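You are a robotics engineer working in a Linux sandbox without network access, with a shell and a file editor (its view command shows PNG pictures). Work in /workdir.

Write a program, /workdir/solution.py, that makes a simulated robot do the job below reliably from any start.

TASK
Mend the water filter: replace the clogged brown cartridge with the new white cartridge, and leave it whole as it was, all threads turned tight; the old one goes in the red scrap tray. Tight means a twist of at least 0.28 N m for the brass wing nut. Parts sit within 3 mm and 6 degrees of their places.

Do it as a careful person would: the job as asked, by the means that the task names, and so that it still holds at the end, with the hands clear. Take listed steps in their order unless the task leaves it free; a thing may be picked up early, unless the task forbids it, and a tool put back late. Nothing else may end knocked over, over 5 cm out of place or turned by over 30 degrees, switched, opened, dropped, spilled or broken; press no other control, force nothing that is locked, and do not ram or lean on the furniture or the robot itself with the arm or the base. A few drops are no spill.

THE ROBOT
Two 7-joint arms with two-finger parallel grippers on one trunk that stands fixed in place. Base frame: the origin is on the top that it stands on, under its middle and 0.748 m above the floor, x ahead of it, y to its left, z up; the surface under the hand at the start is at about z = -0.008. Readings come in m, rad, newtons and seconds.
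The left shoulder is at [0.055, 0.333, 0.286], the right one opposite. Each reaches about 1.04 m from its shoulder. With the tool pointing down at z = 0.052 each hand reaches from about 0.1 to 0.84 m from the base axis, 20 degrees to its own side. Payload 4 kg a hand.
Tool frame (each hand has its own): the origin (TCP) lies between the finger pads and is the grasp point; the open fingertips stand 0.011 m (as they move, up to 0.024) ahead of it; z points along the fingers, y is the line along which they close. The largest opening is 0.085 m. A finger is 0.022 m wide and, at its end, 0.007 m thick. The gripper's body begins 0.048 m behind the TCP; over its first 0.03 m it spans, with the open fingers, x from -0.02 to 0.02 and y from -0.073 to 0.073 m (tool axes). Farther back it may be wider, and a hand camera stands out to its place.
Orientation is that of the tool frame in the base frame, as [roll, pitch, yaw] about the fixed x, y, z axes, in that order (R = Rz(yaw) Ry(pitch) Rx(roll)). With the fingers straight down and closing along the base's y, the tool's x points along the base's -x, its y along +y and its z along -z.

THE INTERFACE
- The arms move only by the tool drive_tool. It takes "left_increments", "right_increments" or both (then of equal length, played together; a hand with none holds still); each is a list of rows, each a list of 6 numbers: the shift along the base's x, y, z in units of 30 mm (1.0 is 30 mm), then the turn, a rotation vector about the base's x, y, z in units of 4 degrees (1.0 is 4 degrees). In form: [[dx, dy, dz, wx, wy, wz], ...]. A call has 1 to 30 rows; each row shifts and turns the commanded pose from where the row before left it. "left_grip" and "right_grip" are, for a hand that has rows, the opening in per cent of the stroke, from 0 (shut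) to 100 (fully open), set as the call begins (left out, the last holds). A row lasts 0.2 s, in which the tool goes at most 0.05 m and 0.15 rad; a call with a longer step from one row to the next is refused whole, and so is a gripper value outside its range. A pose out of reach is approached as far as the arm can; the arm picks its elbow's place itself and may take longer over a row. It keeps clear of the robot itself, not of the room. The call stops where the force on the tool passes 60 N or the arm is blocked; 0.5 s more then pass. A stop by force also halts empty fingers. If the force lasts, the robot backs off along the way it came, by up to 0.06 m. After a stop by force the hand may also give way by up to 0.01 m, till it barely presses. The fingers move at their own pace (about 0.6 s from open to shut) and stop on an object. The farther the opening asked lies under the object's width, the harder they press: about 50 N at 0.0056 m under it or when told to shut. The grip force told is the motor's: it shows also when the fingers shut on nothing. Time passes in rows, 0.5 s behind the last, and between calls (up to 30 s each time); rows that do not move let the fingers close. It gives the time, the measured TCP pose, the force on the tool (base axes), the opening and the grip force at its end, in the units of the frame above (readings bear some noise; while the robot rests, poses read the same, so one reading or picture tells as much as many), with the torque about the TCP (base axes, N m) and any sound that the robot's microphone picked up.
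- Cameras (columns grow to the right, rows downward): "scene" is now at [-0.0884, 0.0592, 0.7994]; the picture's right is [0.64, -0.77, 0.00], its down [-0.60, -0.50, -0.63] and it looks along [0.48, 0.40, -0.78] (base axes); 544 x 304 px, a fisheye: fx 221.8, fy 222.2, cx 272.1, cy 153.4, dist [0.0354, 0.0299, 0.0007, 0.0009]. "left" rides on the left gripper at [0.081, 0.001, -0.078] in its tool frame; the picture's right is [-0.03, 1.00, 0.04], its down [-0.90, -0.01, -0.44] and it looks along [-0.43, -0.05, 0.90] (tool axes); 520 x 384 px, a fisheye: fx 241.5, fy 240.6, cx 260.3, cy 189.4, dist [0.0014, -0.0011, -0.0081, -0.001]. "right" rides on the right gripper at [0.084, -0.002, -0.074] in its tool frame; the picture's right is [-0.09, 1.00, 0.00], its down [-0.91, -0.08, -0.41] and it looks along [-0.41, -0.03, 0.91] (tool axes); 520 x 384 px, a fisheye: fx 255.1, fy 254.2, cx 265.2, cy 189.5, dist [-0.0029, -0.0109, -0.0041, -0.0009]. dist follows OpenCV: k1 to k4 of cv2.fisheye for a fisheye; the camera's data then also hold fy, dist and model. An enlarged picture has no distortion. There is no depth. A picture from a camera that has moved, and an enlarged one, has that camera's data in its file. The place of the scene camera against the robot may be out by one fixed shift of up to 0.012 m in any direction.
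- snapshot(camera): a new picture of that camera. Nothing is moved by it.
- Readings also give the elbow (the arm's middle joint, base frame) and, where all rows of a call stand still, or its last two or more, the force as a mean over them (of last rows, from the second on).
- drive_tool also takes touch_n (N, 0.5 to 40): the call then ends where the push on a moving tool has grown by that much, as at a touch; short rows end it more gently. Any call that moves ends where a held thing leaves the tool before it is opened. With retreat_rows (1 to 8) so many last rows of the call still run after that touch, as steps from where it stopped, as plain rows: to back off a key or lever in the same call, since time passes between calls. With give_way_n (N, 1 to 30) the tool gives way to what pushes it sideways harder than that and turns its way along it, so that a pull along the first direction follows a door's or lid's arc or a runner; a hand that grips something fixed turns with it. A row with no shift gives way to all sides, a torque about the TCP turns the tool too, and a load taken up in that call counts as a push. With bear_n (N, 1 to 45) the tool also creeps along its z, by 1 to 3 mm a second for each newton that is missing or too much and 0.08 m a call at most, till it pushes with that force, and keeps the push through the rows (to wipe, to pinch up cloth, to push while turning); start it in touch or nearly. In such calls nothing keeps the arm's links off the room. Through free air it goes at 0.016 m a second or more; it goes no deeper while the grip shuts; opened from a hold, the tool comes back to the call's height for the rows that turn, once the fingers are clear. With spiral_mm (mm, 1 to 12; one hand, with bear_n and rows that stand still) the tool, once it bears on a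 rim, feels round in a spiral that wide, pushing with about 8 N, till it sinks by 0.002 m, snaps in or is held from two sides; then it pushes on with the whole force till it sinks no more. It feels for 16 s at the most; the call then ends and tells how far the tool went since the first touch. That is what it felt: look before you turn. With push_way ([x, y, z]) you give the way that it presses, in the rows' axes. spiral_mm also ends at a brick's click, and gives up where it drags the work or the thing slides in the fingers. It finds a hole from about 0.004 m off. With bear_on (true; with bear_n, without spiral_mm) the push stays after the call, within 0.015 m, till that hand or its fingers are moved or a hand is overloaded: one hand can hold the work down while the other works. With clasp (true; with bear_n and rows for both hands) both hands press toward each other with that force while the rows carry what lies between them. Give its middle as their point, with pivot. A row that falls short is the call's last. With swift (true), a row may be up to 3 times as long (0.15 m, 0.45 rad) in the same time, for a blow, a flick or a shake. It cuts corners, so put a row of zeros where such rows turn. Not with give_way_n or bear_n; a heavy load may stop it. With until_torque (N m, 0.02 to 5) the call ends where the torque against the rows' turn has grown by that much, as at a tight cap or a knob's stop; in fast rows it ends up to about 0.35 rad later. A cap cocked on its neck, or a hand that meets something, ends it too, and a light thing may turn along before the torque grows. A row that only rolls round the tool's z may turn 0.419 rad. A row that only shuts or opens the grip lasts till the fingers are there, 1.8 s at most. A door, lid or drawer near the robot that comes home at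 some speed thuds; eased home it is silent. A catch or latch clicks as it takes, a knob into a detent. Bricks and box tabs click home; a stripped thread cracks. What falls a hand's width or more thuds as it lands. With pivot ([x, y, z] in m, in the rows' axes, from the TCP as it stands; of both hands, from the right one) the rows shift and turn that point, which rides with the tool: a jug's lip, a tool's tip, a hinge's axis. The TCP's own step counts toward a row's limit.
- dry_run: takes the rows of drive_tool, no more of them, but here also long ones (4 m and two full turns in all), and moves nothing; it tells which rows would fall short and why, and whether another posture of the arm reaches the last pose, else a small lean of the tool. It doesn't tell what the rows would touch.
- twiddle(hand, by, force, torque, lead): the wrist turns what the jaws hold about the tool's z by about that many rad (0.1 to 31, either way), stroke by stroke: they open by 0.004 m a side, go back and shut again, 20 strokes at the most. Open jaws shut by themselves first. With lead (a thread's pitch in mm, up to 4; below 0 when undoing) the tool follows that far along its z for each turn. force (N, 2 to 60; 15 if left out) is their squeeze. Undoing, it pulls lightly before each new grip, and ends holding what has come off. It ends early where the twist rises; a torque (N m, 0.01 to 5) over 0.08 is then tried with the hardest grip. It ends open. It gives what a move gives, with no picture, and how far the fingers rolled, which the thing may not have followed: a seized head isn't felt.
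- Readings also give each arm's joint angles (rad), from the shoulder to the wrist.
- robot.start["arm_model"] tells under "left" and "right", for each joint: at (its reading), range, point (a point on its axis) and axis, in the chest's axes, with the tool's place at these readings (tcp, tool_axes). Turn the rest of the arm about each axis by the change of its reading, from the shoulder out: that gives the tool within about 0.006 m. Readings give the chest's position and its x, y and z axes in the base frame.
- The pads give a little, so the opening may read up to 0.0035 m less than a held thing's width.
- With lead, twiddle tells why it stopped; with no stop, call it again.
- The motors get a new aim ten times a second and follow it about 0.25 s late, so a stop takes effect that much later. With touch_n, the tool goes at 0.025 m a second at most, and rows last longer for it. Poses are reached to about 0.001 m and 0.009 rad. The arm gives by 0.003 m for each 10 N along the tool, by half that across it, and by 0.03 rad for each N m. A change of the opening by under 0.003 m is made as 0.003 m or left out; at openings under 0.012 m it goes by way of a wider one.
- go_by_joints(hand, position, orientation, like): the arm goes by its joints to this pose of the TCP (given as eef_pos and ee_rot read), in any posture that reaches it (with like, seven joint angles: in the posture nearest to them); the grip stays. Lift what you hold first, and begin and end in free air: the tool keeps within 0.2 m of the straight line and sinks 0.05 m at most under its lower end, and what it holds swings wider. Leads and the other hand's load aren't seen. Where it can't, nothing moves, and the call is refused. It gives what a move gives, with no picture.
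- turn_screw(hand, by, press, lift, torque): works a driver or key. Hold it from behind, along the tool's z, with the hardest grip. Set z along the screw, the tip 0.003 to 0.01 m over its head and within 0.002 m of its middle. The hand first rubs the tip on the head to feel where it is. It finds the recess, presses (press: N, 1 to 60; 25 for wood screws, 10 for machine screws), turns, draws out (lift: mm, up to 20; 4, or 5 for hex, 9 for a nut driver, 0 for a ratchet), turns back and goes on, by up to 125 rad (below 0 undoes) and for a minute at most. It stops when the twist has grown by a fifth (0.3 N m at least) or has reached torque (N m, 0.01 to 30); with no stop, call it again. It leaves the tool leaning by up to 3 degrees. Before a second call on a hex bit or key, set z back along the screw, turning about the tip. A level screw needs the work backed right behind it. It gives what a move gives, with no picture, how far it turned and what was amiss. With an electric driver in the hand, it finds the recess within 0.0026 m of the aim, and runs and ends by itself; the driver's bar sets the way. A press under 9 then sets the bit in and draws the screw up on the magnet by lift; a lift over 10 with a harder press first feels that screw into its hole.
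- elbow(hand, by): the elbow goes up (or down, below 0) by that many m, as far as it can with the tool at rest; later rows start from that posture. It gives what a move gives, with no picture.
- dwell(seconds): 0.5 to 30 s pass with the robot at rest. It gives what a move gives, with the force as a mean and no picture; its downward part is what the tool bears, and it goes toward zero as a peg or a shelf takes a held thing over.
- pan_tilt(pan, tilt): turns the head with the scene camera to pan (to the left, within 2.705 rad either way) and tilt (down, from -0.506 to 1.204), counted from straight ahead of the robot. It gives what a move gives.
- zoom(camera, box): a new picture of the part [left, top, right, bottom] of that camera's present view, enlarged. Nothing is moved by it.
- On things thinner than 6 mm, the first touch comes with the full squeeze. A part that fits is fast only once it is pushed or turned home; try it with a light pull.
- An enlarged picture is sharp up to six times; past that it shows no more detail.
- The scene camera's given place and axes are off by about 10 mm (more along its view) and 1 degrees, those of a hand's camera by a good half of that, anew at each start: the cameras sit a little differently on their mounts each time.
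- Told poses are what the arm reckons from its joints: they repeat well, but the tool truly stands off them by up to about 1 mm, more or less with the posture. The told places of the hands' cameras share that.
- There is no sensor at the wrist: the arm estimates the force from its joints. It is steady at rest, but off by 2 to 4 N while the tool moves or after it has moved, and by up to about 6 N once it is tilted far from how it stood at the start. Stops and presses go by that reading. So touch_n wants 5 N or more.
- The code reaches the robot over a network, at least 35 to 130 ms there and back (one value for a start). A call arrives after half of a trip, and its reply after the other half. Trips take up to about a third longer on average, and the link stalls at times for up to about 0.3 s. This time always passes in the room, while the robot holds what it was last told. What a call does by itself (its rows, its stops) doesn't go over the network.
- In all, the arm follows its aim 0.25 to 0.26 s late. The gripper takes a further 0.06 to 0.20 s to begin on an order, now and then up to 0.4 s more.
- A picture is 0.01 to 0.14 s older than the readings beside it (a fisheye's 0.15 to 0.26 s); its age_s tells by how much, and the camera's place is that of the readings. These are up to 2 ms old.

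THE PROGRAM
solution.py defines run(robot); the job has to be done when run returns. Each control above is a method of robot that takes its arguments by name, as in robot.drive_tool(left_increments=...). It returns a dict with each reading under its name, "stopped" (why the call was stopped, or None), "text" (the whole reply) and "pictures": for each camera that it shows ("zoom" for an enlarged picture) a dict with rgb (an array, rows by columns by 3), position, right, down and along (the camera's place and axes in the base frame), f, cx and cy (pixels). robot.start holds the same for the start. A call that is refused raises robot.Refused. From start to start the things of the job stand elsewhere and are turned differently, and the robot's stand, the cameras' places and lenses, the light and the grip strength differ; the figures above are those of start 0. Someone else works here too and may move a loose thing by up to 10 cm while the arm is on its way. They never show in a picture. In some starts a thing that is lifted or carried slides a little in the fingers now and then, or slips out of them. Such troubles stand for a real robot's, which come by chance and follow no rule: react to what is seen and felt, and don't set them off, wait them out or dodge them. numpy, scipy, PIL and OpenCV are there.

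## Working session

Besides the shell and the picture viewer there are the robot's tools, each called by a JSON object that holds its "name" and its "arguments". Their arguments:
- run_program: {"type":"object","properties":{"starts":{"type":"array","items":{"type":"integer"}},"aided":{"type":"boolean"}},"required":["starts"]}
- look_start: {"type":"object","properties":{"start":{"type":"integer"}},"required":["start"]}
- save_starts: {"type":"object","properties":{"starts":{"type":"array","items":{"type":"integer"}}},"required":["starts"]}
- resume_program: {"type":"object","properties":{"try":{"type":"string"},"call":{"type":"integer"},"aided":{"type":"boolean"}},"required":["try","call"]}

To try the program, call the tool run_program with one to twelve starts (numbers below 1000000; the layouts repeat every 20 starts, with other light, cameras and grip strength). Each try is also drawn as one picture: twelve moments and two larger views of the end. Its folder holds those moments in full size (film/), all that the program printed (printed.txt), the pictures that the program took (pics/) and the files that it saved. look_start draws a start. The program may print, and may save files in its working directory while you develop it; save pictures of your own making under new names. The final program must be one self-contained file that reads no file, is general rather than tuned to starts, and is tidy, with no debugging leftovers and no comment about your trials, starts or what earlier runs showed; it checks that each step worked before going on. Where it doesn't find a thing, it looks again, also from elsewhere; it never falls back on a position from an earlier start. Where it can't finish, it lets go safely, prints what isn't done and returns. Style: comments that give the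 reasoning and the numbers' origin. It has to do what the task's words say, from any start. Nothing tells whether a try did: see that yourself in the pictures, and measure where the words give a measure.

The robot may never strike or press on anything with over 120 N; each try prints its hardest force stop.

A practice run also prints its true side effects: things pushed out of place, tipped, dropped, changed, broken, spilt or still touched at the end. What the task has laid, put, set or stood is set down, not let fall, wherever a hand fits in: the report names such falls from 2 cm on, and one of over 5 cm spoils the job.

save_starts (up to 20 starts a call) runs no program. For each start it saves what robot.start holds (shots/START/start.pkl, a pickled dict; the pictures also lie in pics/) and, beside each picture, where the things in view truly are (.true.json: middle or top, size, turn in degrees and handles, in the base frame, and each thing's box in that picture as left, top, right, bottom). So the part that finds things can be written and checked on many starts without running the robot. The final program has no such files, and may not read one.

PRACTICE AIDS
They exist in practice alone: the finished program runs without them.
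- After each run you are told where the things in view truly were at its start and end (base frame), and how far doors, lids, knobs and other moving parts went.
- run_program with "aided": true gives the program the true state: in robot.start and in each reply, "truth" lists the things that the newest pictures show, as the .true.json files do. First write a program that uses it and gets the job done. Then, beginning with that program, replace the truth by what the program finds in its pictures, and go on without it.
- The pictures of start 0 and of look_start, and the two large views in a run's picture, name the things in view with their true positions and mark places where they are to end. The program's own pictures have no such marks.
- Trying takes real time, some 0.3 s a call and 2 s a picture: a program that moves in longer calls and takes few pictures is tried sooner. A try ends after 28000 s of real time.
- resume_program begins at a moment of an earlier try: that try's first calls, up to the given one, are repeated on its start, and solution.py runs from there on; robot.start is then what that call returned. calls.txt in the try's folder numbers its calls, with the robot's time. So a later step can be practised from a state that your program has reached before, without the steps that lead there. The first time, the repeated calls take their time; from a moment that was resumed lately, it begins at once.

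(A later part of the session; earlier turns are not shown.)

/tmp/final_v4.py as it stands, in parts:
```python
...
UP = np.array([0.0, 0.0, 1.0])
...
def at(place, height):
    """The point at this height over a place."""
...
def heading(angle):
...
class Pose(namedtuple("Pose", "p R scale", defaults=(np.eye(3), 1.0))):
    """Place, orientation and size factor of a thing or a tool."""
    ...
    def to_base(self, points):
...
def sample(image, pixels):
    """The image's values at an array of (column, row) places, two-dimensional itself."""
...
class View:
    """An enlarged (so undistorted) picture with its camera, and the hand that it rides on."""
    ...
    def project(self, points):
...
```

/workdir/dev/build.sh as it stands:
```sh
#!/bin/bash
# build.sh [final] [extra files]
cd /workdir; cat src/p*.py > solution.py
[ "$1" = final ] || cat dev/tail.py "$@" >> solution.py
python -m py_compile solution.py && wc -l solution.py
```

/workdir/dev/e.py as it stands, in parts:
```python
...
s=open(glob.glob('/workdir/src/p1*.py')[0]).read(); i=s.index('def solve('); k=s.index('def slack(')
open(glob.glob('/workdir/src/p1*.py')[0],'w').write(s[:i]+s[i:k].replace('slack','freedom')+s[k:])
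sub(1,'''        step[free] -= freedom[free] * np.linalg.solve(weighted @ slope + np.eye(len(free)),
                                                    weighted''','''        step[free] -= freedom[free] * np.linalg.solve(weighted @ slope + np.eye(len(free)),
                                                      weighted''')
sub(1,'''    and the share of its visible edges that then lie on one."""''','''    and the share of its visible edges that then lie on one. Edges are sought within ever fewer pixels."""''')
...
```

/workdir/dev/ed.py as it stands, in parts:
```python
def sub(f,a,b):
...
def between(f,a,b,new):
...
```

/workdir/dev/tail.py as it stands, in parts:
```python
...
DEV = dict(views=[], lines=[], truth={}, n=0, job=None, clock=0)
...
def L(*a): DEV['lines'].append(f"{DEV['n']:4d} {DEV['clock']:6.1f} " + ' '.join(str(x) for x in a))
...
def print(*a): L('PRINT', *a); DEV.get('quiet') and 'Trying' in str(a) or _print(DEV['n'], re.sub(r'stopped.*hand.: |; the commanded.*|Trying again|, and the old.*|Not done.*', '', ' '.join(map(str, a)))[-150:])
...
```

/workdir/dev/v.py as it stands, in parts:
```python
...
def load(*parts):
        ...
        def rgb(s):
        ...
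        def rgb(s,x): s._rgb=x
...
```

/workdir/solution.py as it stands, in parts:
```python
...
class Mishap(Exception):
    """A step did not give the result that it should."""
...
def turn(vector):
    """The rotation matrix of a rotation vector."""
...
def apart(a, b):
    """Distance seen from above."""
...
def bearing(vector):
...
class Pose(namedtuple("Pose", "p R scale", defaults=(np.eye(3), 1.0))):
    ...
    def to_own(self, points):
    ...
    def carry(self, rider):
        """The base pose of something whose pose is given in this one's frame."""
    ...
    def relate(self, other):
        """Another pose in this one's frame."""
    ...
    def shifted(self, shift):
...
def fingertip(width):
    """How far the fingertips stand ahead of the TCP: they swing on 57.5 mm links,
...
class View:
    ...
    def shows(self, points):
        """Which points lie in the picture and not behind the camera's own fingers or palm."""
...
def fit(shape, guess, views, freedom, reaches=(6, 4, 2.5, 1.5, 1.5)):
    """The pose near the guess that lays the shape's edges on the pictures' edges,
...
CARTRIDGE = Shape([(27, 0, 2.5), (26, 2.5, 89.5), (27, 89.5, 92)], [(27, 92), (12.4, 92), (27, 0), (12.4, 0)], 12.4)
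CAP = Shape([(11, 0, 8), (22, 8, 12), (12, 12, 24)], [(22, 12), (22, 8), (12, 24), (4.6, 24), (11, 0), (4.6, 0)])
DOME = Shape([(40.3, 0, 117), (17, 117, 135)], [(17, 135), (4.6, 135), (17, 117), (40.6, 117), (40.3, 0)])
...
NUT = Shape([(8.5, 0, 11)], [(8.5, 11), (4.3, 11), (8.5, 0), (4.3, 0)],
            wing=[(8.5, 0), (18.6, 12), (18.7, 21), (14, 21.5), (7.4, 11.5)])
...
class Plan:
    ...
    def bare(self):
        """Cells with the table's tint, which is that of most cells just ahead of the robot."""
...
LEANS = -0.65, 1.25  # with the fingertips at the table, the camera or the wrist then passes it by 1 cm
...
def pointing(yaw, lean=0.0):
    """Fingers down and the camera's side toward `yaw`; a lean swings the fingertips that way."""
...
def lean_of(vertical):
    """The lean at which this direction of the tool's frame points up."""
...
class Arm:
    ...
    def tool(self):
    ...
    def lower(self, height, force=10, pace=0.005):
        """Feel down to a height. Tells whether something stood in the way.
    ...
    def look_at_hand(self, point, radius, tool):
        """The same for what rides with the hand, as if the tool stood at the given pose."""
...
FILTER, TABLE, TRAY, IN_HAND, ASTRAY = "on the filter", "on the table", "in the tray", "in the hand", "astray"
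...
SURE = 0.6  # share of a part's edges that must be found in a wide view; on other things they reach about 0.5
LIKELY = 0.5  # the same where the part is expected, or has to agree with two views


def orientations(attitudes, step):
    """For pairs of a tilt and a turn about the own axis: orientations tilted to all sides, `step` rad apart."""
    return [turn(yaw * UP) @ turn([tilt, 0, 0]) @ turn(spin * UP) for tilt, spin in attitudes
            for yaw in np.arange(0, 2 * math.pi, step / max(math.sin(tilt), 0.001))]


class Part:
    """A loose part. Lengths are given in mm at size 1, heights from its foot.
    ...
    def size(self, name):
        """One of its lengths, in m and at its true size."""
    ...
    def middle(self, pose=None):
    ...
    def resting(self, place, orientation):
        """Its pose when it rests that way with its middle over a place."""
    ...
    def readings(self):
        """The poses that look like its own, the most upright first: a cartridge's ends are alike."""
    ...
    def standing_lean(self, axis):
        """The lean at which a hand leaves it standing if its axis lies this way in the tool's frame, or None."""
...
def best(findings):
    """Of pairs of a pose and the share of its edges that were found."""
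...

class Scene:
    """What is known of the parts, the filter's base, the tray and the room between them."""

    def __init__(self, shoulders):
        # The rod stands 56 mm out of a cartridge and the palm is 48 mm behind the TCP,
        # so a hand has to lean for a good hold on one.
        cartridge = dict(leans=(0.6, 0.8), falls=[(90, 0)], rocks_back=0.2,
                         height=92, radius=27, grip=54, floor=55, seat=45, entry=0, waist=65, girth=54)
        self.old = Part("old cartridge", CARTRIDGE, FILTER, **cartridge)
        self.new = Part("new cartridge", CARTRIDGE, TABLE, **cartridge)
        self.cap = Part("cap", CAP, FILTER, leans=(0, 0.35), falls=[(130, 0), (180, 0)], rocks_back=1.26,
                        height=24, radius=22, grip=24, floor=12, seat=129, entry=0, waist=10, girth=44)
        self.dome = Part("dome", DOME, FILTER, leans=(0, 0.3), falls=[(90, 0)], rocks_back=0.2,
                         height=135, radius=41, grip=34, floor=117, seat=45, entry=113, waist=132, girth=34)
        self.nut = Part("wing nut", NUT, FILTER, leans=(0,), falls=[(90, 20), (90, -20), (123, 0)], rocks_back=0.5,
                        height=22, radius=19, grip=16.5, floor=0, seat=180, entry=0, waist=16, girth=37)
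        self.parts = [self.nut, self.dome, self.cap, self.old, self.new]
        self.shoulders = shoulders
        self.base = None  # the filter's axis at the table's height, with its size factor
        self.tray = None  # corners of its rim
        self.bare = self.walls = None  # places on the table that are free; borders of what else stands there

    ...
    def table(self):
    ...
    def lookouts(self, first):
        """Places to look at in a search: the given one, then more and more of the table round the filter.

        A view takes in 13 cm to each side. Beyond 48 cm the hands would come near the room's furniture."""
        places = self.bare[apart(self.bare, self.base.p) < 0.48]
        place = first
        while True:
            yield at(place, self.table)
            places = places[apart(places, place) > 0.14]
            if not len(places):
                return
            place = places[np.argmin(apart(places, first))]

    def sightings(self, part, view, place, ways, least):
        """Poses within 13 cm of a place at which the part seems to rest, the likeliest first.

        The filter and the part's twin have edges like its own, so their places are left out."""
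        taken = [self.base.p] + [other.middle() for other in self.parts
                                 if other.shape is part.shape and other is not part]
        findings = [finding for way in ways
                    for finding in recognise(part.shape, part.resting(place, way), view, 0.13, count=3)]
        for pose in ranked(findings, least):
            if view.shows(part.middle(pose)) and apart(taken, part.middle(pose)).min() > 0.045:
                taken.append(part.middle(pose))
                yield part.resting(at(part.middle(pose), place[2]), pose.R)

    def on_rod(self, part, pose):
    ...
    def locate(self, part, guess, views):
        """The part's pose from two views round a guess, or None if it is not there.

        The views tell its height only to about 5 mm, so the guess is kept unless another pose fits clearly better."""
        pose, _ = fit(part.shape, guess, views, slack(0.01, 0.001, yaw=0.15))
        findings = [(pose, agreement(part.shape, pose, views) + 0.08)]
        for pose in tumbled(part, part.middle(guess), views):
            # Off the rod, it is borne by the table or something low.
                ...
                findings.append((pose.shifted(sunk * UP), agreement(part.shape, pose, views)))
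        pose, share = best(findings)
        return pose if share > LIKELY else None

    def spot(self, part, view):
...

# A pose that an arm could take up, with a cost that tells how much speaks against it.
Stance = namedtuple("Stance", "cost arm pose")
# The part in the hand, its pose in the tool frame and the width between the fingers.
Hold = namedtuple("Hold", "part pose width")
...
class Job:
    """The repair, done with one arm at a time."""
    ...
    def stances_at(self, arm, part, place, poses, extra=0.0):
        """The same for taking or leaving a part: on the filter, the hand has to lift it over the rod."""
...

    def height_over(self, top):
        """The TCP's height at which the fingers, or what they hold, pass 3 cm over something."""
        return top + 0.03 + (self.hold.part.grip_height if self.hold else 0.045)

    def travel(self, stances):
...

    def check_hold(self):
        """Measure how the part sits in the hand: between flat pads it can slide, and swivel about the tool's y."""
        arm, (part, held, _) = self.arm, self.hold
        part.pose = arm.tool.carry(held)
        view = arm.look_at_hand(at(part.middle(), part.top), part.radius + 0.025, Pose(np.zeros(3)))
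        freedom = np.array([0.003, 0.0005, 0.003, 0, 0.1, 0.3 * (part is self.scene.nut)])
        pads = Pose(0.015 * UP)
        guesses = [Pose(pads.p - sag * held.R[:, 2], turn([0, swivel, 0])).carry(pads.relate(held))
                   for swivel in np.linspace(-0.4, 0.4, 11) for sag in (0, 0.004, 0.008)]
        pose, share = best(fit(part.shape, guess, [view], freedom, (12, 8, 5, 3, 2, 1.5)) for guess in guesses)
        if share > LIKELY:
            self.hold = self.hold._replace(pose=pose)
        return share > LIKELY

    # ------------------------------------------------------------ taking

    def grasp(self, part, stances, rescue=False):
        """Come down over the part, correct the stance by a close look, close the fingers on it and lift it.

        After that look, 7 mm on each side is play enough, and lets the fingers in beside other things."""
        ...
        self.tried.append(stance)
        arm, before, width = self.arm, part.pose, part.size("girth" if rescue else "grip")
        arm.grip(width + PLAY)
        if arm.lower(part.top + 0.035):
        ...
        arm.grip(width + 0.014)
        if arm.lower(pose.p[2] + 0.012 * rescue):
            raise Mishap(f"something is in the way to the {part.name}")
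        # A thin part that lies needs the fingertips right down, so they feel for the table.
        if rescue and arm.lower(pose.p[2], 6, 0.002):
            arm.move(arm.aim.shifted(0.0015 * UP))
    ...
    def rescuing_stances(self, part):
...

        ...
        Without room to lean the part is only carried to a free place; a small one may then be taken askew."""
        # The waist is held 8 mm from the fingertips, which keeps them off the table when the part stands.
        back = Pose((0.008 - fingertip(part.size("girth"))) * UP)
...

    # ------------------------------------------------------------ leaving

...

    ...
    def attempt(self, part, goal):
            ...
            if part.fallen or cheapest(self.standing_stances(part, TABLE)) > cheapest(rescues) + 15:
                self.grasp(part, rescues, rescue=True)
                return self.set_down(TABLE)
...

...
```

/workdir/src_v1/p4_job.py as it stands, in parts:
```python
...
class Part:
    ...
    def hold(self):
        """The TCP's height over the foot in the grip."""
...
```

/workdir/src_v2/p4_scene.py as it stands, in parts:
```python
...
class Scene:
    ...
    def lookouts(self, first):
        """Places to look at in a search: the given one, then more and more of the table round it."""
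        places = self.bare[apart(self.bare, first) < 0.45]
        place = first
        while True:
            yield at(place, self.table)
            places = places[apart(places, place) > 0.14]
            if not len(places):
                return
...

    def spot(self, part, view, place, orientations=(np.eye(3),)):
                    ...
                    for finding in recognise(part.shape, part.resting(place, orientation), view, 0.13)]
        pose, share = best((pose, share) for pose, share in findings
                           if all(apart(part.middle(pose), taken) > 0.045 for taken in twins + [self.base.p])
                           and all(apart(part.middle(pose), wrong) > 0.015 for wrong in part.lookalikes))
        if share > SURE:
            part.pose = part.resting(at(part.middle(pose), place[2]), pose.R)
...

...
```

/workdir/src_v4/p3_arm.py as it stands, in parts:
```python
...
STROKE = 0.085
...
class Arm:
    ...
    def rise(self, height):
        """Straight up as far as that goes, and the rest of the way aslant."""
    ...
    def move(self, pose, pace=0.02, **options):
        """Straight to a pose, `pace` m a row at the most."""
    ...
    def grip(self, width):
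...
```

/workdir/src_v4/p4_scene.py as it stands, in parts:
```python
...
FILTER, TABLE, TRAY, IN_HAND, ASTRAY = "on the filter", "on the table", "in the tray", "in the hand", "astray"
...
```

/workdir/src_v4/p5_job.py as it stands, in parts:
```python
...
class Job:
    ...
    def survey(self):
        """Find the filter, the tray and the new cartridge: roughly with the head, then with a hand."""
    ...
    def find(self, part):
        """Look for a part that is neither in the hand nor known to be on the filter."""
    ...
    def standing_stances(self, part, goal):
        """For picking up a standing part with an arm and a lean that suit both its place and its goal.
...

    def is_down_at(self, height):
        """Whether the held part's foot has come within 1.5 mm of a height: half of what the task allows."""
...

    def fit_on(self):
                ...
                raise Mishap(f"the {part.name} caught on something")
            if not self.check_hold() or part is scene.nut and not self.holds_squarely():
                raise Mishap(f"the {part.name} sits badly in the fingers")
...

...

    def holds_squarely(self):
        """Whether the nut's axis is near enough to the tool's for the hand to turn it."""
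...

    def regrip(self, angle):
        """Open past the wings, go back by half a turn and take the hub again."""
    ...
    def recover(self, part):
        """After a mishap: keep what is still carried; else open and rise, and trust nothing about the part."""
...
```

View /tmp/m.png

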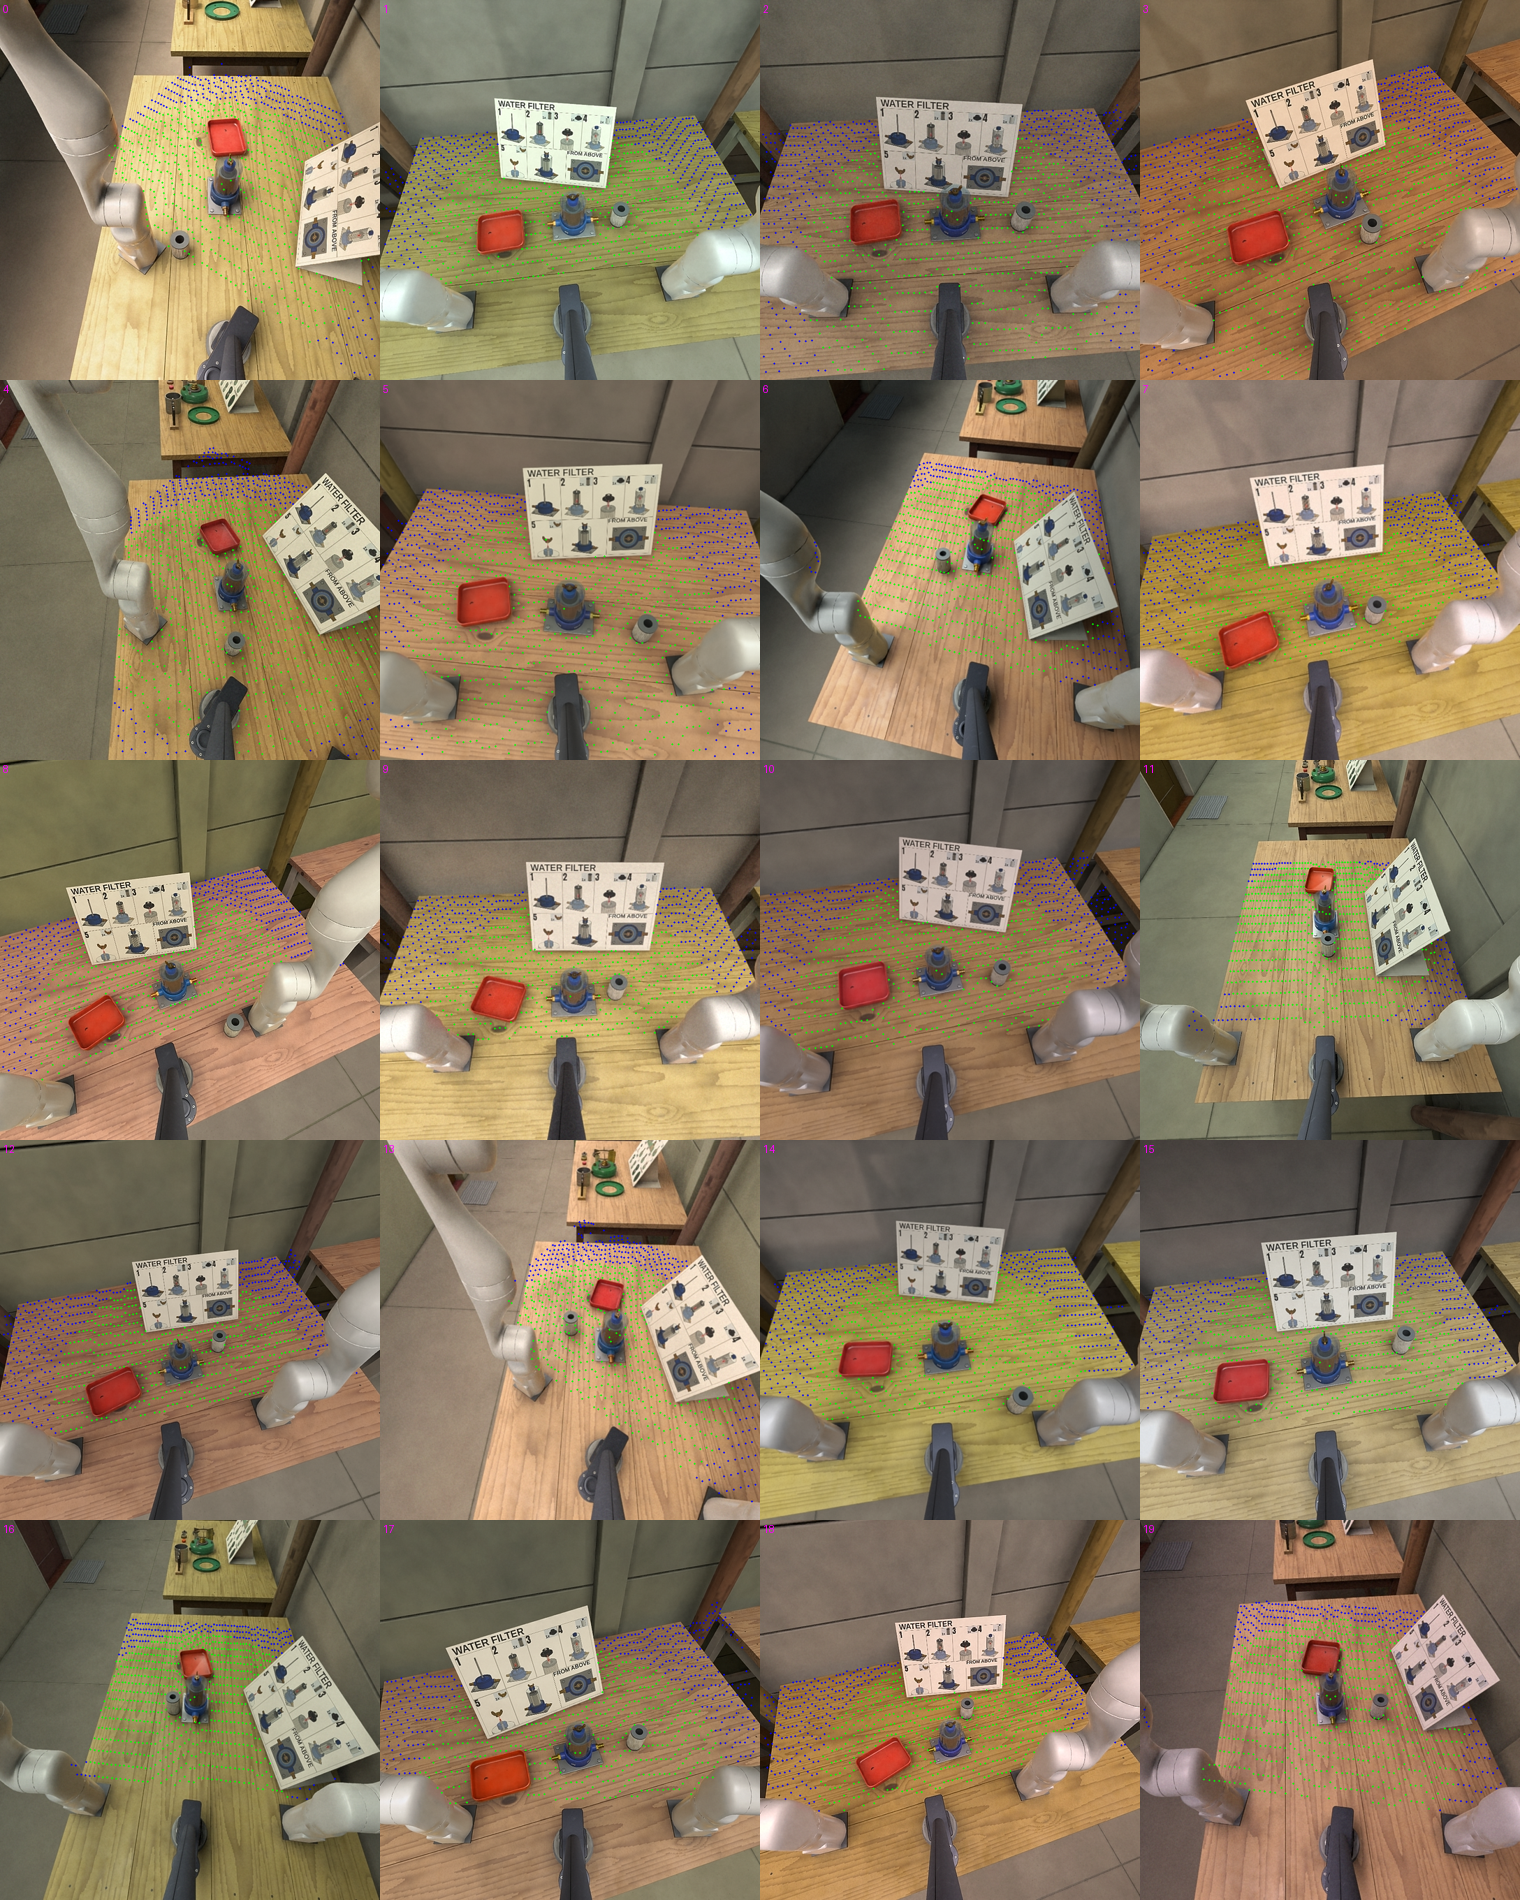

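```bash
cd /workdir && cat dev/fits.py | head -40; cat dev/ed.py; cat > /tmp/col.py <<'E'
import os; os.environ['OMP_NUM_THREADS']='1'
import sys,glob,pickle,re,json; sys.path.insert(0,'dev')
from final_v4 import *
from PIL import Image
rows=[]
num=lambda f:int(re.findall(r'(\d+)_zoom',f)[0])
RING={'DOME':(.010,.128),'CAP':(.015,.010),'NUT':(.0064,.008)}
rng=np.random.default_rng(0)
for f in sorted(glob.glob('runs/02[0-7]_start*/log.pkl')+glob.glob('runs/019_start*/log.pkl')):
    D=pickle.load(open(f,'rb')); pics=sorted(glob.glob(f[:-8]+'/pics/*_zoom.png'),key=num)
    if len(pics)!=len(D['views']): print('skip',f,len(pics),len(D['views'])); continue
    for v,p in zip(D['views'],pics):
        for name,pose,share,guess in v['fits']:
            if name not in RING or share<.5: continue
            pose=Pose(*pose); rgb=np.array(Image.open(p).convert('RGB'),np.float32)
            view=View.__new__(View); view.rgb=rgb; view.focal=v['focal']; view.centre=v['centre']; view.camera=Pose(*v['camera'])
            r,h=RING[name]; pts=pose.to_base([[at(r*heading(a),h) for a in np.linspace(0,6.28,12,endpoint=False)]])
            c=np.median(sample(rgb,view.project(pts)),axis=(0,1)); bg=np.median(rgb[::4,::4],axis=(0,1))
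            t=v['truth'].get({'DOME':'clear filter dome','CAP':'black sealing cap','NUT':'brass wing nut'}[name])
            hh={'DOME':.0675,'CAP':.012,'NUT':.011}[name]
            err=np.linalg.norm(pose.to_base(hh*UP)-t['centre']) if t else 9
            rows.append((name,v['where'],p,share,err,c,bg,pose.tilt))
pickle.dump(rows,open('/tmp/col.pkl','wb'))
for name in RING:
    for true in (True,False):
        R=[r for r in rows if r[0]==name and (r[4]<.012)==true and 'check_hold' not in r[1]]
        if not R: continue
        c=np.array([r[5] for r in R]); bg=np.array([r[6] for r in R])
        q=lambda x:np.round(np.percentile(x,[0,2,10,50,90,98,100]),2)
        print(name,true,len(R),'logR/B',q(np.log((c[:,0]+8)/(c[:,2]+8))),'R/bgR',q(c[:,0]/bg[:,0]))
E
python3 /tmp/col.py
```

```text
# fits.py runpattern [regex on where/shape | n-n] [cols] [size] [crop]: overlays of logged fits
from v import *
import sys
load(0,1,2)
a=sys.argv[1:]+[None]*5; ims=[];n=[]
for run in runs(a[0]):
    L,vs=runviews(run,globals())
    for v in vs:
        fs=[f for f in v.fits if f[0]!='?']
        tag=f"{run[4:].replace('start','')} n{v.n} {v.where} {v.held} "+' '.join(f'{f[0]}:{f[2]:.2f}' for f in fs)
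        if a[1] and not re.search(a[1],tag): continue
        it=[vis(globals()[f[0]],Pose(*f[1]),v) for f in fs]
        ims.append(draw(v,it or [np.zeros((0,3))],float(a[4] or 0))); n.append(tag.replace('move/','').replace('/look','').replace('None',''))
print(len(ims)); sheet(ims,int(a[2] or 5),int(a[3] or 380),names=n)
def sub(f,a,b):
    import glob
    f=glob.glob(f'/workdir/src/p{f}*.py')[0] if isinstance(f,int) else f
    s=open(f).read(); assert s.count(a)==1,(f,a,s.count(a)); open(f,'w').write(s.replace(a,b))
def between(f,a,b,new):
    import glob
    f=glob.glob(f'/workdir/src/p{f}*.py')[0] if isinstance(f,int) else f
    s=open(f).read(); assert s.count(a)==1,(a,s.count(a)); i=s.index(a); j=s.index(b,i) if b else len(s); open(f,'w').write(s[:i]+new+s[j:])
DOME True 202 logR/B [-1.15 -1.04 -0.77 -0.5  -0.32 -0.23  0.  ] R/bgR [0.   0.26 0.4  0.57 0.69 0.78 1.03]
DOME False 27 logR/B [-0.8  -0.8  -0.63 -0.21  0.61  0.86  1.01] R/bgR [0.22 0.26 0.38 0.66 1.18 1.4  1.45]
CAP True 202 logR/B [-0.11 -0.09 -0.03  0.08  0.23  0.5   0.61] R/bgR [0.   0.15 0.19 0.51 0.69 0.79 0.85]
CAP False 5 logR/B [0.05 0.05 0.05 0.06 0.12 0.15 0.15] R/bgR [0.26 0.28 0.33 0.51 0.65 0.66 0.66]
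NUT True 457 logR/B [0.   0.09 0.48 1.02 1.37 1.63 2.13] R/bgR [0.37 0.46 0.58 1.31 1.81 1.98 2.23]
NUT False 25 logR/B [-0.02 -0.01  0.    0.09  1.22  1.46  1.56] R/bgR [0.02 0.02 0.03 0.52 1.34 1.49 1.52]
```

```bash
cd /workdir && cat runs/025_start*/log.txt runs/023_start*/log.txt | grep INSPECT | awk '{print $4,$5}' | sort | uniq -c; grep -n "is_brown" -r src; sed -n 1,75p src/p4_scene.py | grep -n "" | sed -n 14,40p
```

```text
      7 False cap
     39 False dome
      4 False new
      3 False old
      3 False wing
     28 True cap
     12 True dome
      3 True new
      5 True old
     17 True wing
src/p4_scene.py:140:def is_brown(pose, view):
src/p5_job.py:257:        if part.shape is CARTRIDGE and any(is_brown(pose, view) for view in views) != (part is scene.old):
14:            for yaw in np.arange(0, 2 * math.pi, step / max(math.sin(tilt), 0.001))]
15:
16:
17:class Part:
18:    """A loose part. Lengths are given in mm at size 1, heights from its foot.
19:
20:    grip: the width where it is held; floor: what the fingertips must stay above;
21:    seat: its foot above the table when fitted; entry: where the rod's tip has to find its hole;
22:    waist, girth: height and width of the place to hold it by when it has fallen over;
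23:    leans: the hand's leans that suit it, the best first;
24:    falls: the ways it can lie, as tilt and turn about its own axis, in degrees;
25:    rocks_back: a tilt at which its middle is still well inside the edge that it then stands on."""
26:
27:    def __init__(self, name, shape, place, leans, falls, rocks_back, **lengths):
28:        self.name, self.shape, self.place, self.pose = name, shape, place, None
29:        self.leans, self.falls, self.rocks_back, self.lengths = leans, falls, rocks_back, lengths
30:
31:    def size(self, name):
32:        """One of its lengths, in m and at its true size."""
33:        return self.lengths[name] / 1000 * self.pose.scale
34:
35:    def middle(self, pose=None):
36:        return (pose or self.pose).to_base(self.lengths["height"] / 2000 * UP)
37:
38:    @property
39:    def top(self):
40:        return self.pose.p[2] + self.shape.extent(self.pose, UP)
```

```bash
cd /workdir && python3 - <<'E'
import pickle,numpy as np
rows=pickle.load(open('/tmp/col.pkl','rb'))
R=[r for r in rows if r[0]=='DOME' and r[4]<.012 and 'check_hold' not in r[1]]
R.sort(key=lambda r:-np.log((r[5][0]+8)/(r[5][2]+8)))
for r in R[:10]: print(r[2][5:],r[1][-30:],r[5],r[6],round(r[7],1))
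E
```

```text
019_start106/pics/299_zoom.png move/find/search/overlook/look [0. 0. 0.] [164. 127.  87.] 0.0
022_start58/pics/235_zoom.png move/grasp/sight/look [39.671875 35.015625 48.854492] [89. 71. 48.] 1.5
022_start58/pics/272_zoom.png move/grasp/sight/look [38.203125 34.75     47.208984] [90. 73. 48.] 1.6
022_start58/pics/1313_zoom.png move/grasp/sight/look [36.13379  33.257324 47.29883 ] [81. 62. 43.] 1.6
022_start58/pics/296_zoom.png move/grasp/sight/look [34.20215  32.018066 44.986816] [74. 57. 40.] 1.6
022_start58/pics/203_zoom.png move/grasp/sight/look [37.79785  35.515137 49.63867 ] [82. 63. 44.] 1.6
025_start59/pics/279_zoom.png move/grasp/sight/look [27.75879 26.53125 38.48291] [138. 108.  95.] 1.6
019_start106/pics/161_zoom.png move/take/grasp/sight/look [ 84.87988   84.365234 113.265625] [144. 106.  70.] 0.0
019_start106/pics/384_zoom.png move/fit_on/let_go/sight/look [ 86.93799   86.447266 116.54297 ] [152. 111.  74.] 0.0
024_start125/pics/148_zoom.png move/grasp/sight/look [ 74.23047   77.       101.075195] [121.  82.  64.] 0.0
```

```bash
cd /workdir/dev && cat > /tmp/e1.py <<'E'
import sys; sys.path.insert(0,'/workdir/dev')
from ed import *
# ---- waists
sub(4,'''def orientations(attitudes, step):''','''# A place to hold a fallen part by: its height and width in mm. `along` bounds the cosine between the fingers
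# and the part's axis, so that the hand doesn't come through the part; `rolls` are the hand's turns about that axis.
Waist = namedtuple("Waist", "height girth along rolls", defaults=((-1, 1), (0,)))
ROLLS = 0, 0.3, -0.3  # worth 9 cm of reach; the lower finger still misses the table beside a cartridge


def orientations(attitudes, step):''')
sub(4,'''two views


# A place to hold''','''two views

# A place to hold''')
sub(4,'''    waist, girth: height and width of the place to hold it by when it has fallen over;
    leans: the hand's leans that suit it, the best first;
''','''    leans: the hand's leans that suit it, and waists: the places to hold it by when it lies, each the best first;
''')
sub(4,'''place, leans, falls, rocks_back, **lengths):
        self.name, self.shape, self.place, self.pose = name, shape, place, None
        self.leans, self.falls, self.rocks_back, self.lengths = leans, falls, rocks_back, lengths
''','''place, leans, waists, falls, rocks_back, **lengths):
        self.name, self.shape, self.place, self.pose, self.lengths = name, shape, place, None, lengths
        self.leans, self.waists, self.falls, self.rocks_back = leans, waists, falls, rocks_back
''')
between(4,'''        cartridge = dict(leans''','''        self.parts = [''','''        cartridge = dict(leans=(0.6, 0.8), falls=[(90, 0)], rocks_back=0.2, waists=[Waist(65, 54, (-1, -0.1), ROLLS)],
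                         height=92, radius=27, grip=54, floor=55, seat=45, entry=0)
        self.old = Part("old cartridge", CARTRIDGE, FILTER, **cartridge)
        self.new = Part("new cartridge", CARTRIDGE, TABLE, **cartridge)
        self.cap = Part("cap", CAP, FILTER, leans=(0, 0.35), falls=[(130, 0), (180, 0)], rocks_back=1.26,
                        waists=[Waist(10, 44)], height=24, radius=22, grip=24, floor=12, seat=129, entry=0)
        # The dome's body barely goes between the fingers; it is for when the knob lies out of reach.
        self.dome = Part("dome", DOME, FILTER, leans=(0, 0.3), falls=[(90, 0)], rocks_back=0.2,
                         waists=[Waist(132, 34, (-1, -0.1), ROLLS), Waist(55, 81, (-0.2, 0.2))],
                         height=135, radius=41, grip=34, floor=117, seat=45, entry=113)
        self.nut = Part("wing nut", NUT, FILTER, leans=(0,), falls=[(90, 20), (90, -20), (123, 0)], rocks_back=0.5,
                        waists=[Waist(16, 37)], height=22, radius=19, grip=16.5, floor=0, seat=180, entry=0)
''')
# ---- colours
between(4,'''def is_brown(pose, view):''','''class Scene:''','''def colour_at(points, pose, view):
    """The median colour at points in a part's own frame."""
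    return np.median(sample(view.rgb, view.project(pose.to_base([points]))), axis=(0, 1))


def is_brown(pose, view):
    """Whether a cartridge's side is: for its green it then has 1.3 times the table's red, else 1.1 at the most."""
    side = 0.026 * heading(bearing(pose.to_own(view.eye)))
    pleat = colour_at(np.linspace(at(side, 0.02), at(side, 0.07), 9), pose, view)
    red, green, _ = pleat / np.median(view.rgb + 1, axis=(0, 1))
    return red > 1.18 * green


def is_grain(shape, pose, view):
    """Whether what seems a lying dome is only lines in the wood: there is no blue where its knob would be."""
    red, _, blue = colour_at([at(0.01 * heading(angle), 0.128) for angle in range(6)], pose, view)
    return shape is DOME and pose.tilt > 0.5 and blue <= red


''')
sub(4,'''            if view.shows(part.middle(pose)) and apart(taken, part.middle(pose)).min() > 0.045:
                taken.append(part.middle(pose))
                yield part.resting(at(part.middle(pose), place[2]), pose.R)
''','''            middle = part.middle(pose)
            if view.shows(middle) and apart(taken, middle).min() > 0.045 and not is_grain(part.shape, pose, view):
                taken.append(middle)
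                yield part.resting(at(middle, place[2]), pose.R)
''')
sub(4,'''        pose, share = best(findings)
        return pose if share > LIKELY else None
''','''        pose, share = best((pose, share) for pose, share in findings
                           if not all(is_grain(part.shape, pose, view) for view in views))
        return pose if share > LIKELY else None
''')
# ---- lookouts
between(4,'''        """Places to look at in a search''','''        place = first
''','''        """Places to look at in a search: the given one, then more and more of the table round it.

        A view takes in 13 cm to each side. Beyond 48 cm from the filter the room's wall
        may be near, so there the hands keep 10 cm inside the table's edge."""
        inside = np.array([apart(self.walls, place).min() > 0.1 for place in self.bare])
        places = self.bare[inside | (apart(self.bare, self.base.p) < 0.48)]
''')
# ---- job
sub(5,'''# A pose that an arm could take up, with a cost that tells how much speaks against it.
Stance = namedtuple("Stance", "cost arm pose")''','''# A pose that an arm could take up, with a cost that tells how much speaks against it.
# One for rescuing a part also has the width of the waist that it goes for.
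Stance = namedtuple("Stance", "cost arm pose girth", defaults=(None,))''')
sub(5,'''    def height_over(self, top):
        """The TCP's height at which the fingers, or what they hold, pass 3 cm over something."""
        return top + 0.03 + (self.hold.part.grip_height if self.hold else 0.045)
''','''    def sag(self):
        """By how much the held part hangs lower than it usually does."""
        return max(np.linalg.norm(self.hold.pose.p) - self.hold.part.grip_height, 0)

    def height_over(self, top):
        """The TCP's height at which the fingers, or what they hold, pass 3 cm over something."""
        return top + 0.03 + (self.hold.part.grip_height + self.sag() if self.hold else 0.045)
''')
between(5,'''    def check_hold(self):''','''    # ------------------------------------------------------------ taking''','''    def check_hold(self):
        """Measure how the part sits in the hand: between flat pads it can slide, and swivel about the tool's y.

        If it isn't found near its last pose, it may have slid as far as its top edge, where it can also cock."""
        arm, (part, held, _) = self.arm, self.hold
        part.pose = arm.tool.carry(held)
        view = arm.look_at_hand(at(part.middle(), part.top), part.radius + 0.025, Pose(np.zeros(3)))
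        pads, overlap = Pose(0.015 * UP), part.size("height") - part.size("floor")
        for slide, swivel, cock, least in ((0.01, 0.4, 0, LIKELY), (overlap, 0.8, 0.05, SURE)):
            freedom = np.array([0.003, 0.0005 + cock * overlap, 0.003, cock, 0.1, 0.3 * (part is self.scene.nut)])
            guesses = [pads._replace(R=turn([0, angle, 0])).carry(pads.relate(held.shifted(-length * held.R[:, 2])))
                       for angle in np.arange(-swivel, swivel + 0.01, 0.08) for length in np.arange(0, slide, 0.004)]
            pose, share = best(fit(part.shape, guess, [view], freedom, (12, 8, 5, 3, 2, 1.5)) for guess in guesses)
            if share > least:
                self.hold = self.hold._replace(pose=pose)
                return True
        return False

''')
sub(5,'''def grasp(self, part, stances, rescue=False):''','''def grasp(self, part, stances):''')
sub(5,'''        arm, before, width = self.arm, part.pose, part.size("girth" if rescue else "grip")
''','''        arm, before, rescue = self.arm, part.pose, stance.girth is not None
        width = stance.girth if rescue else part.size("grip")
''')
sub(5,'''        if arm.lower(pose.p[2] + 0.012 * rescue):
            raise Mishap(f"something is in the way to the {part.name}")
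        # A thin part that lies needs the fingertips right down, so they feel for the table.
''','''        if arm.lower(pose.p[2] + 0.3 * width * rescue):
            raise Mishap(f"something is in the way to the {part.name}")
        # The fingers feel their way from there: beside a thin part they may meet the table, and on a thick one its sides.
''')
between(5,'''        # The waist is held 8 mm from''','''    # ------------------------------------------------------------ leaving''','''        turns = np.linspace(0, 2 * math.pi, 12 if part.size("height") < 0.03 else 2, endpoint=False)
        stances = []
        for reading, (rank, waist) in product(part.readings(), enumerate(part.waists)):
            point, girth = reading.to_base(waist.height / 1000 * UP), waist.girth / 1000 * reading.scale
            # The waist is held 8 mm from the fingertips, which keeps them off the table when the part stands.
            back, way = Pose((0.008 - fingertip(girth)) * UP), reading.R[:, 2]
            for askew, lean, roll in product(turns, np.linspace(*LEANS, 13), waist.rolls):
                pose = Pose(point, turn(roll * way) @ pointing(bearing(way) + askew, lean)).carry(back)
                axis = way @ pose.R
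                if not waist.along[0] <= axis[2] <= waist.along[1] or roll and abs(lean) > 0.4:
                    continue
                # Leans near the middle of their range are safest; a part left lying has to be taken once more.
                extra = (lean - 0.3) ** 2 + (lean_of(axis) - 0.3) ** 2
                if part.standing_lean(axis) is None:
                    extra = 10 + abs(lean)
                extra += 10 * math.sqrt(abs(axis[1])) + 20 * rank
                stances += [stance._replace(girth=girth) for arm in self.arms
                            for stance in self.stances_at(arm, part, TABLE, [pose], extra + (arm is not self.arm))]
        return stances

''')
sub(5,'''self.grasp(part, rescues, rescue=True)''','''self.grasp(part, rescues)''')
E
python3 /tmp/e1.py && cd .. && dev/build.sh final && awk 'length>120{print FILENAME": "FNR}' solution.py; cp solution.py /tmp/cur.py
cat > /tmp/h2.py <<'E'
import os; os.environ['OMP_NUM_THREADS']='1'
import sys,json,pickle,time,glob,re; sys.path.insert(0,'/tmp')
from cur import *
from PIL import Image
from types import SimpleNamespace as NS
np.set_printoptions(precision=1,suppress=True)
def job_for(name,held,view):
    j=Job.__new__(Job); j.scene=Scene([]); part=[p for p in j.scene.parts if p.name==name][0]
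    j.arm=NS(tool=Pose(np.zeros(3)),look_at_hand=lambda *a:view); j.hold=Hold(part,held,0); return j
D=pickle.load(open('runs/027_start202/log.pkl','rb'))
v0=[v for v in D['views'] if v['n']==205][0]
held=Pose(*v0['fits'][-1][1]); mount=Pose(*v0['camera'])
for n in (245,258,259,270,271):
    j=json.load(open(f'runs/026_start202/pics/{n}_zoom.json')); j['rgb']=np.array(Image.open(f'runs/026_start202/pics/{n}_zoom.png').convert('RGB'))
    view=View(j); view.camera=mount; view.tool=Pose(np.zeros(3)); view.width=v0['width']
    J=job_for('old cartridge',held,view); t=time.time(); r=J.check_hold(); print(n,r,J.hold.pose.p*1000,round(math.degrees(J.hold.pose.tilt),1),round(J.sag(),3),round(time.time()-t,1))
E
python3 /tmp/h2.py
```

```text
1694 solution.py
solution.py: 1376
245 True [-15.1   5.6 104.8] 175.0 0.026 3.5
258 True [-14.8   5.5 104.4] 175.2 0.026 3.7
259 True [-15.2   5.4 104.6] 175.1 0.026 3.5
270 True [-13.5   4.7 104.4] 176.1 0.026 3.5
271 True [-13.7   4.6 104.6] 176.1 0.026 3.5
```

```bash
cd /workdir/dev && cat > /tmp/e2.py <<'E'
import sys; sys.path.insert(0,'/workdir/dev')
from ed import *
sub(5,''' or roll and abs(lean) > 0.4:''',''':''')
sub(5,'''        # The fingers feel their way from there: beside a thin part they may meet the table, and on a thick one its sides.
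''','''        # From there the fingers feel their way: they may meet the table beside a thin part, or a thick one's sides.
''')
between(5,'''    def holds_squarely(self):''','''    def regrip''','')
sub(5,'''    def is_down_at(self, height):''','''    def holds_well(self):
        """Whether the part can be fitted as it sits in the hand: it has slid by less than half a pad's
        width, and the nut's axis is near enough to the tool's for the hand to turn it."""
        if not self.check_hold() or self.sag() > 0.011:
            return False
        part, held, _ = self.hold
        return part is not self.scene.nut or held.tilt > math.pi - 0.04 and apart(held.p, (0, 0)) < 0.0015

    def is_down_at(self, height):''')
sub(5,'''            if not self.check_hold() or part is scene.nut and not self.holds_squarely():''','''            if not self.holds_well():''')
E
python3 /tmp/e2.py; cat > lay.py <<'E'
# fault injection (dev only): topple dome and new cartridge, rescue with the fallback grasps
DEV['quiet'] = True
def topple(j, part, g):
    j.find(part)
    j.grasp(part, [s._replace(cost=s.cost + g.uniform(0, 1.5)) for s in j.standing_stances(part, TABLE)])
    arm = j.arm; lean = lean_of(arm.aim.R[2])
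    arm.move(arm.aim._replace(R=pointing(arm.aim.yaw, lean + (0.75 if lean < .4 else -0.85))))
    part.pose = arm.tool.carry(j.hold.pose); j.hold = None; part.place = ASTRAY
    arm.grip(STROKE); arm.rise(.3)
def work_x(j):
    j.survey(); s = j.scene; g = np.random.default_rng(int(abs(j.arms[0].mount.p[0]) * 1e7))
    for _ in range(2): j.move(*j.steps[0]); j.steps.pop(0)
    for part, case in ((s.dome, 'body'), (s.dome, 'roll'), (s.dome, 'body'), (s.new, 'roll'), (s.new, 'roll')):
        try: topple(j, part, g)
        except Mishap as m: L('PRINT topple', m); j.recover(part)
        DEV['case'] = case; n = DEV['n']; j.move(part, TABLE); L('STEP', part.name, case, 'calls', DEV['n'] - n); DEV['case'] = None
    while j.steps: j.move(*j.steps[0]); j.steps.pop(0)
_resc = Job.rescuing_stances
def resc_x(j, part):
    st = _resc(j, part); case = DEV.get('case'); DEV['case'] = None
    if case == 'body': return [s for s in st if s.girth > .07] or st
    if case == 'roll': return [s for s in st if abs(s.pose.R[2, 1]) > .2] or st
    return st
Job.work, Job.rescuing_stances = work_x, resc_x
E
cd .. && dev/build.sh dev/lay.py; grep -h "measure_filter.*NUT" runs/02*/log.txt runs/019*/log.txt /dev/null -H | sed -E 's/.*start([0-9]+).* s ([0-9.]+).*/\1 \2/' | awk '{print $1%20, $2}' | sort -n | uniq -w2 | tr '\n' ';'
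```

```text
1802 solution.py
0 0.973;1 0.975;2 1.053;3 1.012;4 0.913;5 0.972;6 0.984;7 1.05;8 0.94;9 0.983;10 0.944;11 0.997;12 0.928;13 1.034;14 1.061;15 1.046;16 0.987;17 0.945;18 0.922;19 0.937;
```

{"name": "run_program", "arguments": {"starts": [154,142,143,149,144,156], "aided": true}}

```text
start 154: the program ran to its end; ended at 2164 s after 982 calls; force stops 0; side effects: none; picture: runs/028_start154/film.png
truly, at the start (base frame, m): white cartridge middle [0.137, -0.234, 0.043], turned -63.0 degrees; black sealing cap middle [0.319, -0.022, 0.144], turned -85.0 degrees; clear filter dome middle [0.319, -0.022, 0.114], turned -85.0 degrees; brass wing nut middle [0.319, -0.022, 0.198], turned -85.0 degrees; clogged brown cartridge middle [0.319, -0.022, 0.091], turned -85.0 degrees; bore scrap top [0.319, 0.252, -0.002], turned -91.0 degrees; red scrap tray middle [0.319, 0.252, 0.009], turned -91.0 degrees
truly, at the end (base frame, m): 
953 The filter is mended
end 955 2163.5

start 142: the program ran to its end; ended at 2399 s after 1087 calls; force stops 0; side effects: none; picture: runs/028_start142/film.png
truly, at the start (base frame, m): white cartridge middle [0.285, -0.23, 0.039], turned -70.0 degrees; black sealing cap middle [0.289, -0.019, 0.14], turned -87.0 degrees; clear filter dome middle [0.289, -0.019, 0.11], turned -87.0 degrees; brass wing nut middle [0.289, -0.019, 0.195], turned -61.0 degrees; clogged brown cartridge middle [0.289, -0.019, 0.087], turned -87.0 degrees; bore scrap top [0.292, 0.235, -0.006], turned -80.0 degrees; leaflet middle [0.504, 0.001, 0.127], turned -95.0 degrees; red scrap tray middle [0.292, 0.235, 0.006], turned -80.0 degrees
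truly, at the end (base frame, m): white cartridge middle [0.29, -0.019, 0.087], turned -171.0 degrees; black sealing cap middle [0.29, -0.019, 0.14], turned -106.0 degrees; clear filter dome middle [0.289, -0.018, 0.11], turned -174.0 degrees; brass wing nut middle [0.289, -0.019, 0.193], turned -4.0 degrees; clogged brown cartridge middle [0.295, 0.235, 0.043], turned 32.0 degrees; bore scrap top [0.292, 0.235, -0.006], turned -80.0 degrees
1079 The filter is mended
end 1081 2398.6

start 143: the program ran to its end; ended at 1846 s after 918 calls; force stops 0; side effects: none; picture: runs/028_start143/film.png
truly, at the start (base frame, m): white cartridge middle [0.207, -0.174, 0.041], turned 147.0 degrees; black sealing cap middle [0.322, -0.114, 0.138], turned -79.0 degrees; clear filter dome middle [0.322, -0.114, 0.109], turned -79.0 degrees; brass wing nut middle [0.322, -0.114, 0.19], turned 180.0 degrees; clogged brown cartridge middle [0.322, -0.114, 0.087], turned -79.0 degrees; bore scrap top [0.267, 0.151, -0.002], turned -82.0 degrees; red scrap tray middle [0.267, 0.151, 0.008], turned -82.0 degrees; leaflet middle [0.573, -0.106, 0.124], turned -76.0 degrees
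truly, at the end (base frame, m): white cartridge middle [0.322, -0.113, 0.087], turned -86.0 degrees; black sealing cap middle [0.323, -0.113, 0.138], turned -92.0 degrees; clear filter dome middle [0.322, -0.113, 0.109], turned -140.0 degrees; brass wing nut middle [0.322, -0.114, 0.189], turned 17.0 degrees; clogged brown cartridge middle [0.268, 0.153, 0.045], turned 41.0 degrees; bore scrap top [0.267, 0.151, -0.002], turned -82.0 degrees
915 The filter is mended
end 917 1846.2

start 149: the program ran to its end; ended at 1465 s after 715 calls; force stops 0; side effects: none; picture: runs/028_start149/film.png
truly, at the start (base frame, m): white cartridge middle [0.242, -0.169, 0.041], turned -115.0 degrees; black sealing cap middle [0.22, -0.027, 0.135], turned -89.0 degrees; clear filter dome middle [0.22, -0.027, 0.107], turned -89.0 degrees; brass wing nut middle [0.22, -0.027, 0.186], turned 93.0 degrees; clogged brown cartridge middle [0.22, -0.027, 0.085], turned -89.0 degrees; bore scrap top [0.228, 0.217, -0.001], turned -105.0 degrees; leaflet middle [0.517, -0.105, 0.135], turned -92.0 degrees; red scrap tray middle [0.228, 0.217, 0.011], turned -105.0 degrees
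truly, at the end (base frame, m): white cartridge middle [0.22, -0.027, 0.085], turned -102.0 degrees; black sealing cap middle [0.22, -0.028, 0.135], turned -89.0 degrees; clear filter dome middle [0.22, -0.027, 0.107], turned 65.0 degrees; brass wing nut middle [0.22, -0.027, 0.184], turned -42.0 degrees; clogged brown cartridge middle [0.23, 0.219, 0.045], turned -102.0 degrees; bore scrap top [0.229, 0.217, -0.001], turned -105.0 degrees
712 The filter is mended
end 714 1464.5

start 144: the program ran to its end; ended at 1574 s after 806 calls; force stops 0; side effects: none; picture: runs/028_start144/film.png
truly, at the start (base frame, m): white cartridge middle [0.171, 0.064, 0.035], turned 52.0 degrees; black sealing cap middle [0.336, 0.176, 0.123], turned -138.0 degrees; clear filter dome middle [0.336, 0.176, 0.096], turned -138.0 degrees; brass wing nut middle [0.336, 0.176, 0.169], turned -138.0 degrees; clogged brown cartridge middle [0.336, 0.176, 0.077], turned -138.0 degrees; bore scrap top [0.521, 0.346, -0.003], turned -120.0 degrees; leaflet middle [0.594, -0.025, 0.131], turned -126.0 degrees
truly, at the end (base frame, m): white cartridge middle [0.336, 0.176, 0.077], turned -52.0 degrees; black sealing cap middle [0.336, 0.176, 0.123], turned -163.0 degrees; clear filter dome middle [0.336, 0.175, 0.096], turned -79.0 degrees; brass wing nut middle [0.336, 0.176, 0.169], turned 45.0 degrees; clogged brown cartridge middle [0.522, 0.344, 0.039], turned 125.0 degrees; bore scrap top [0.521, 0.346, -0.003], turned -120.0 degrees
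803 The filter is mended
end 805 1573.9

start 156: the program ran to its end; ended at 1508 s after 745 calls; force stops 0; side effects: none; picture: runs/028_start156/film.png
truly, at the start (base frame, m): white cartridge middle [0.442, 0.114, 0.041], turned -83.0 degrees; black sealing cap middle [0.463, 0.026, 0.136], turned -176.0 degrees; clear filter dome middle [0.463, 0.026, 0.107], turned -176.0 degrees; brass wing nut middle [0.463, 0.026, 0.186], turned -176.0 degrees; clogged brown cartridge middle [0.463, 0.026, 0.086], turned -176.0 degrees; bore scrap top [0.701, 0.05, -0.002], turned -164.0 degrees; leaflet middle [0.396, -0.328, 0.132], turned -164.0 degrees
truly, at the end (base frame, m): white cartridge middle [0.463, 0.026, 0.086], turned 69.0 degrees; black sealing cap middle [0.463, 0.026, 0.136], turned -176.0 degrees; clear filter dome middle [0.464, 0.027, 0.107], turned -115.0 degrees; brass wing nut middle [0.463, 0.026, 0.186], turned 171.0 degrees; clogged brown cartridge middle [0.698, 0.05, 0.045], turned -48.0 degrees; bore scrap top [0.701, 0.05, -0.002], turned -164.0 degrees
742 The filter is mended
end 744 1507.6
```

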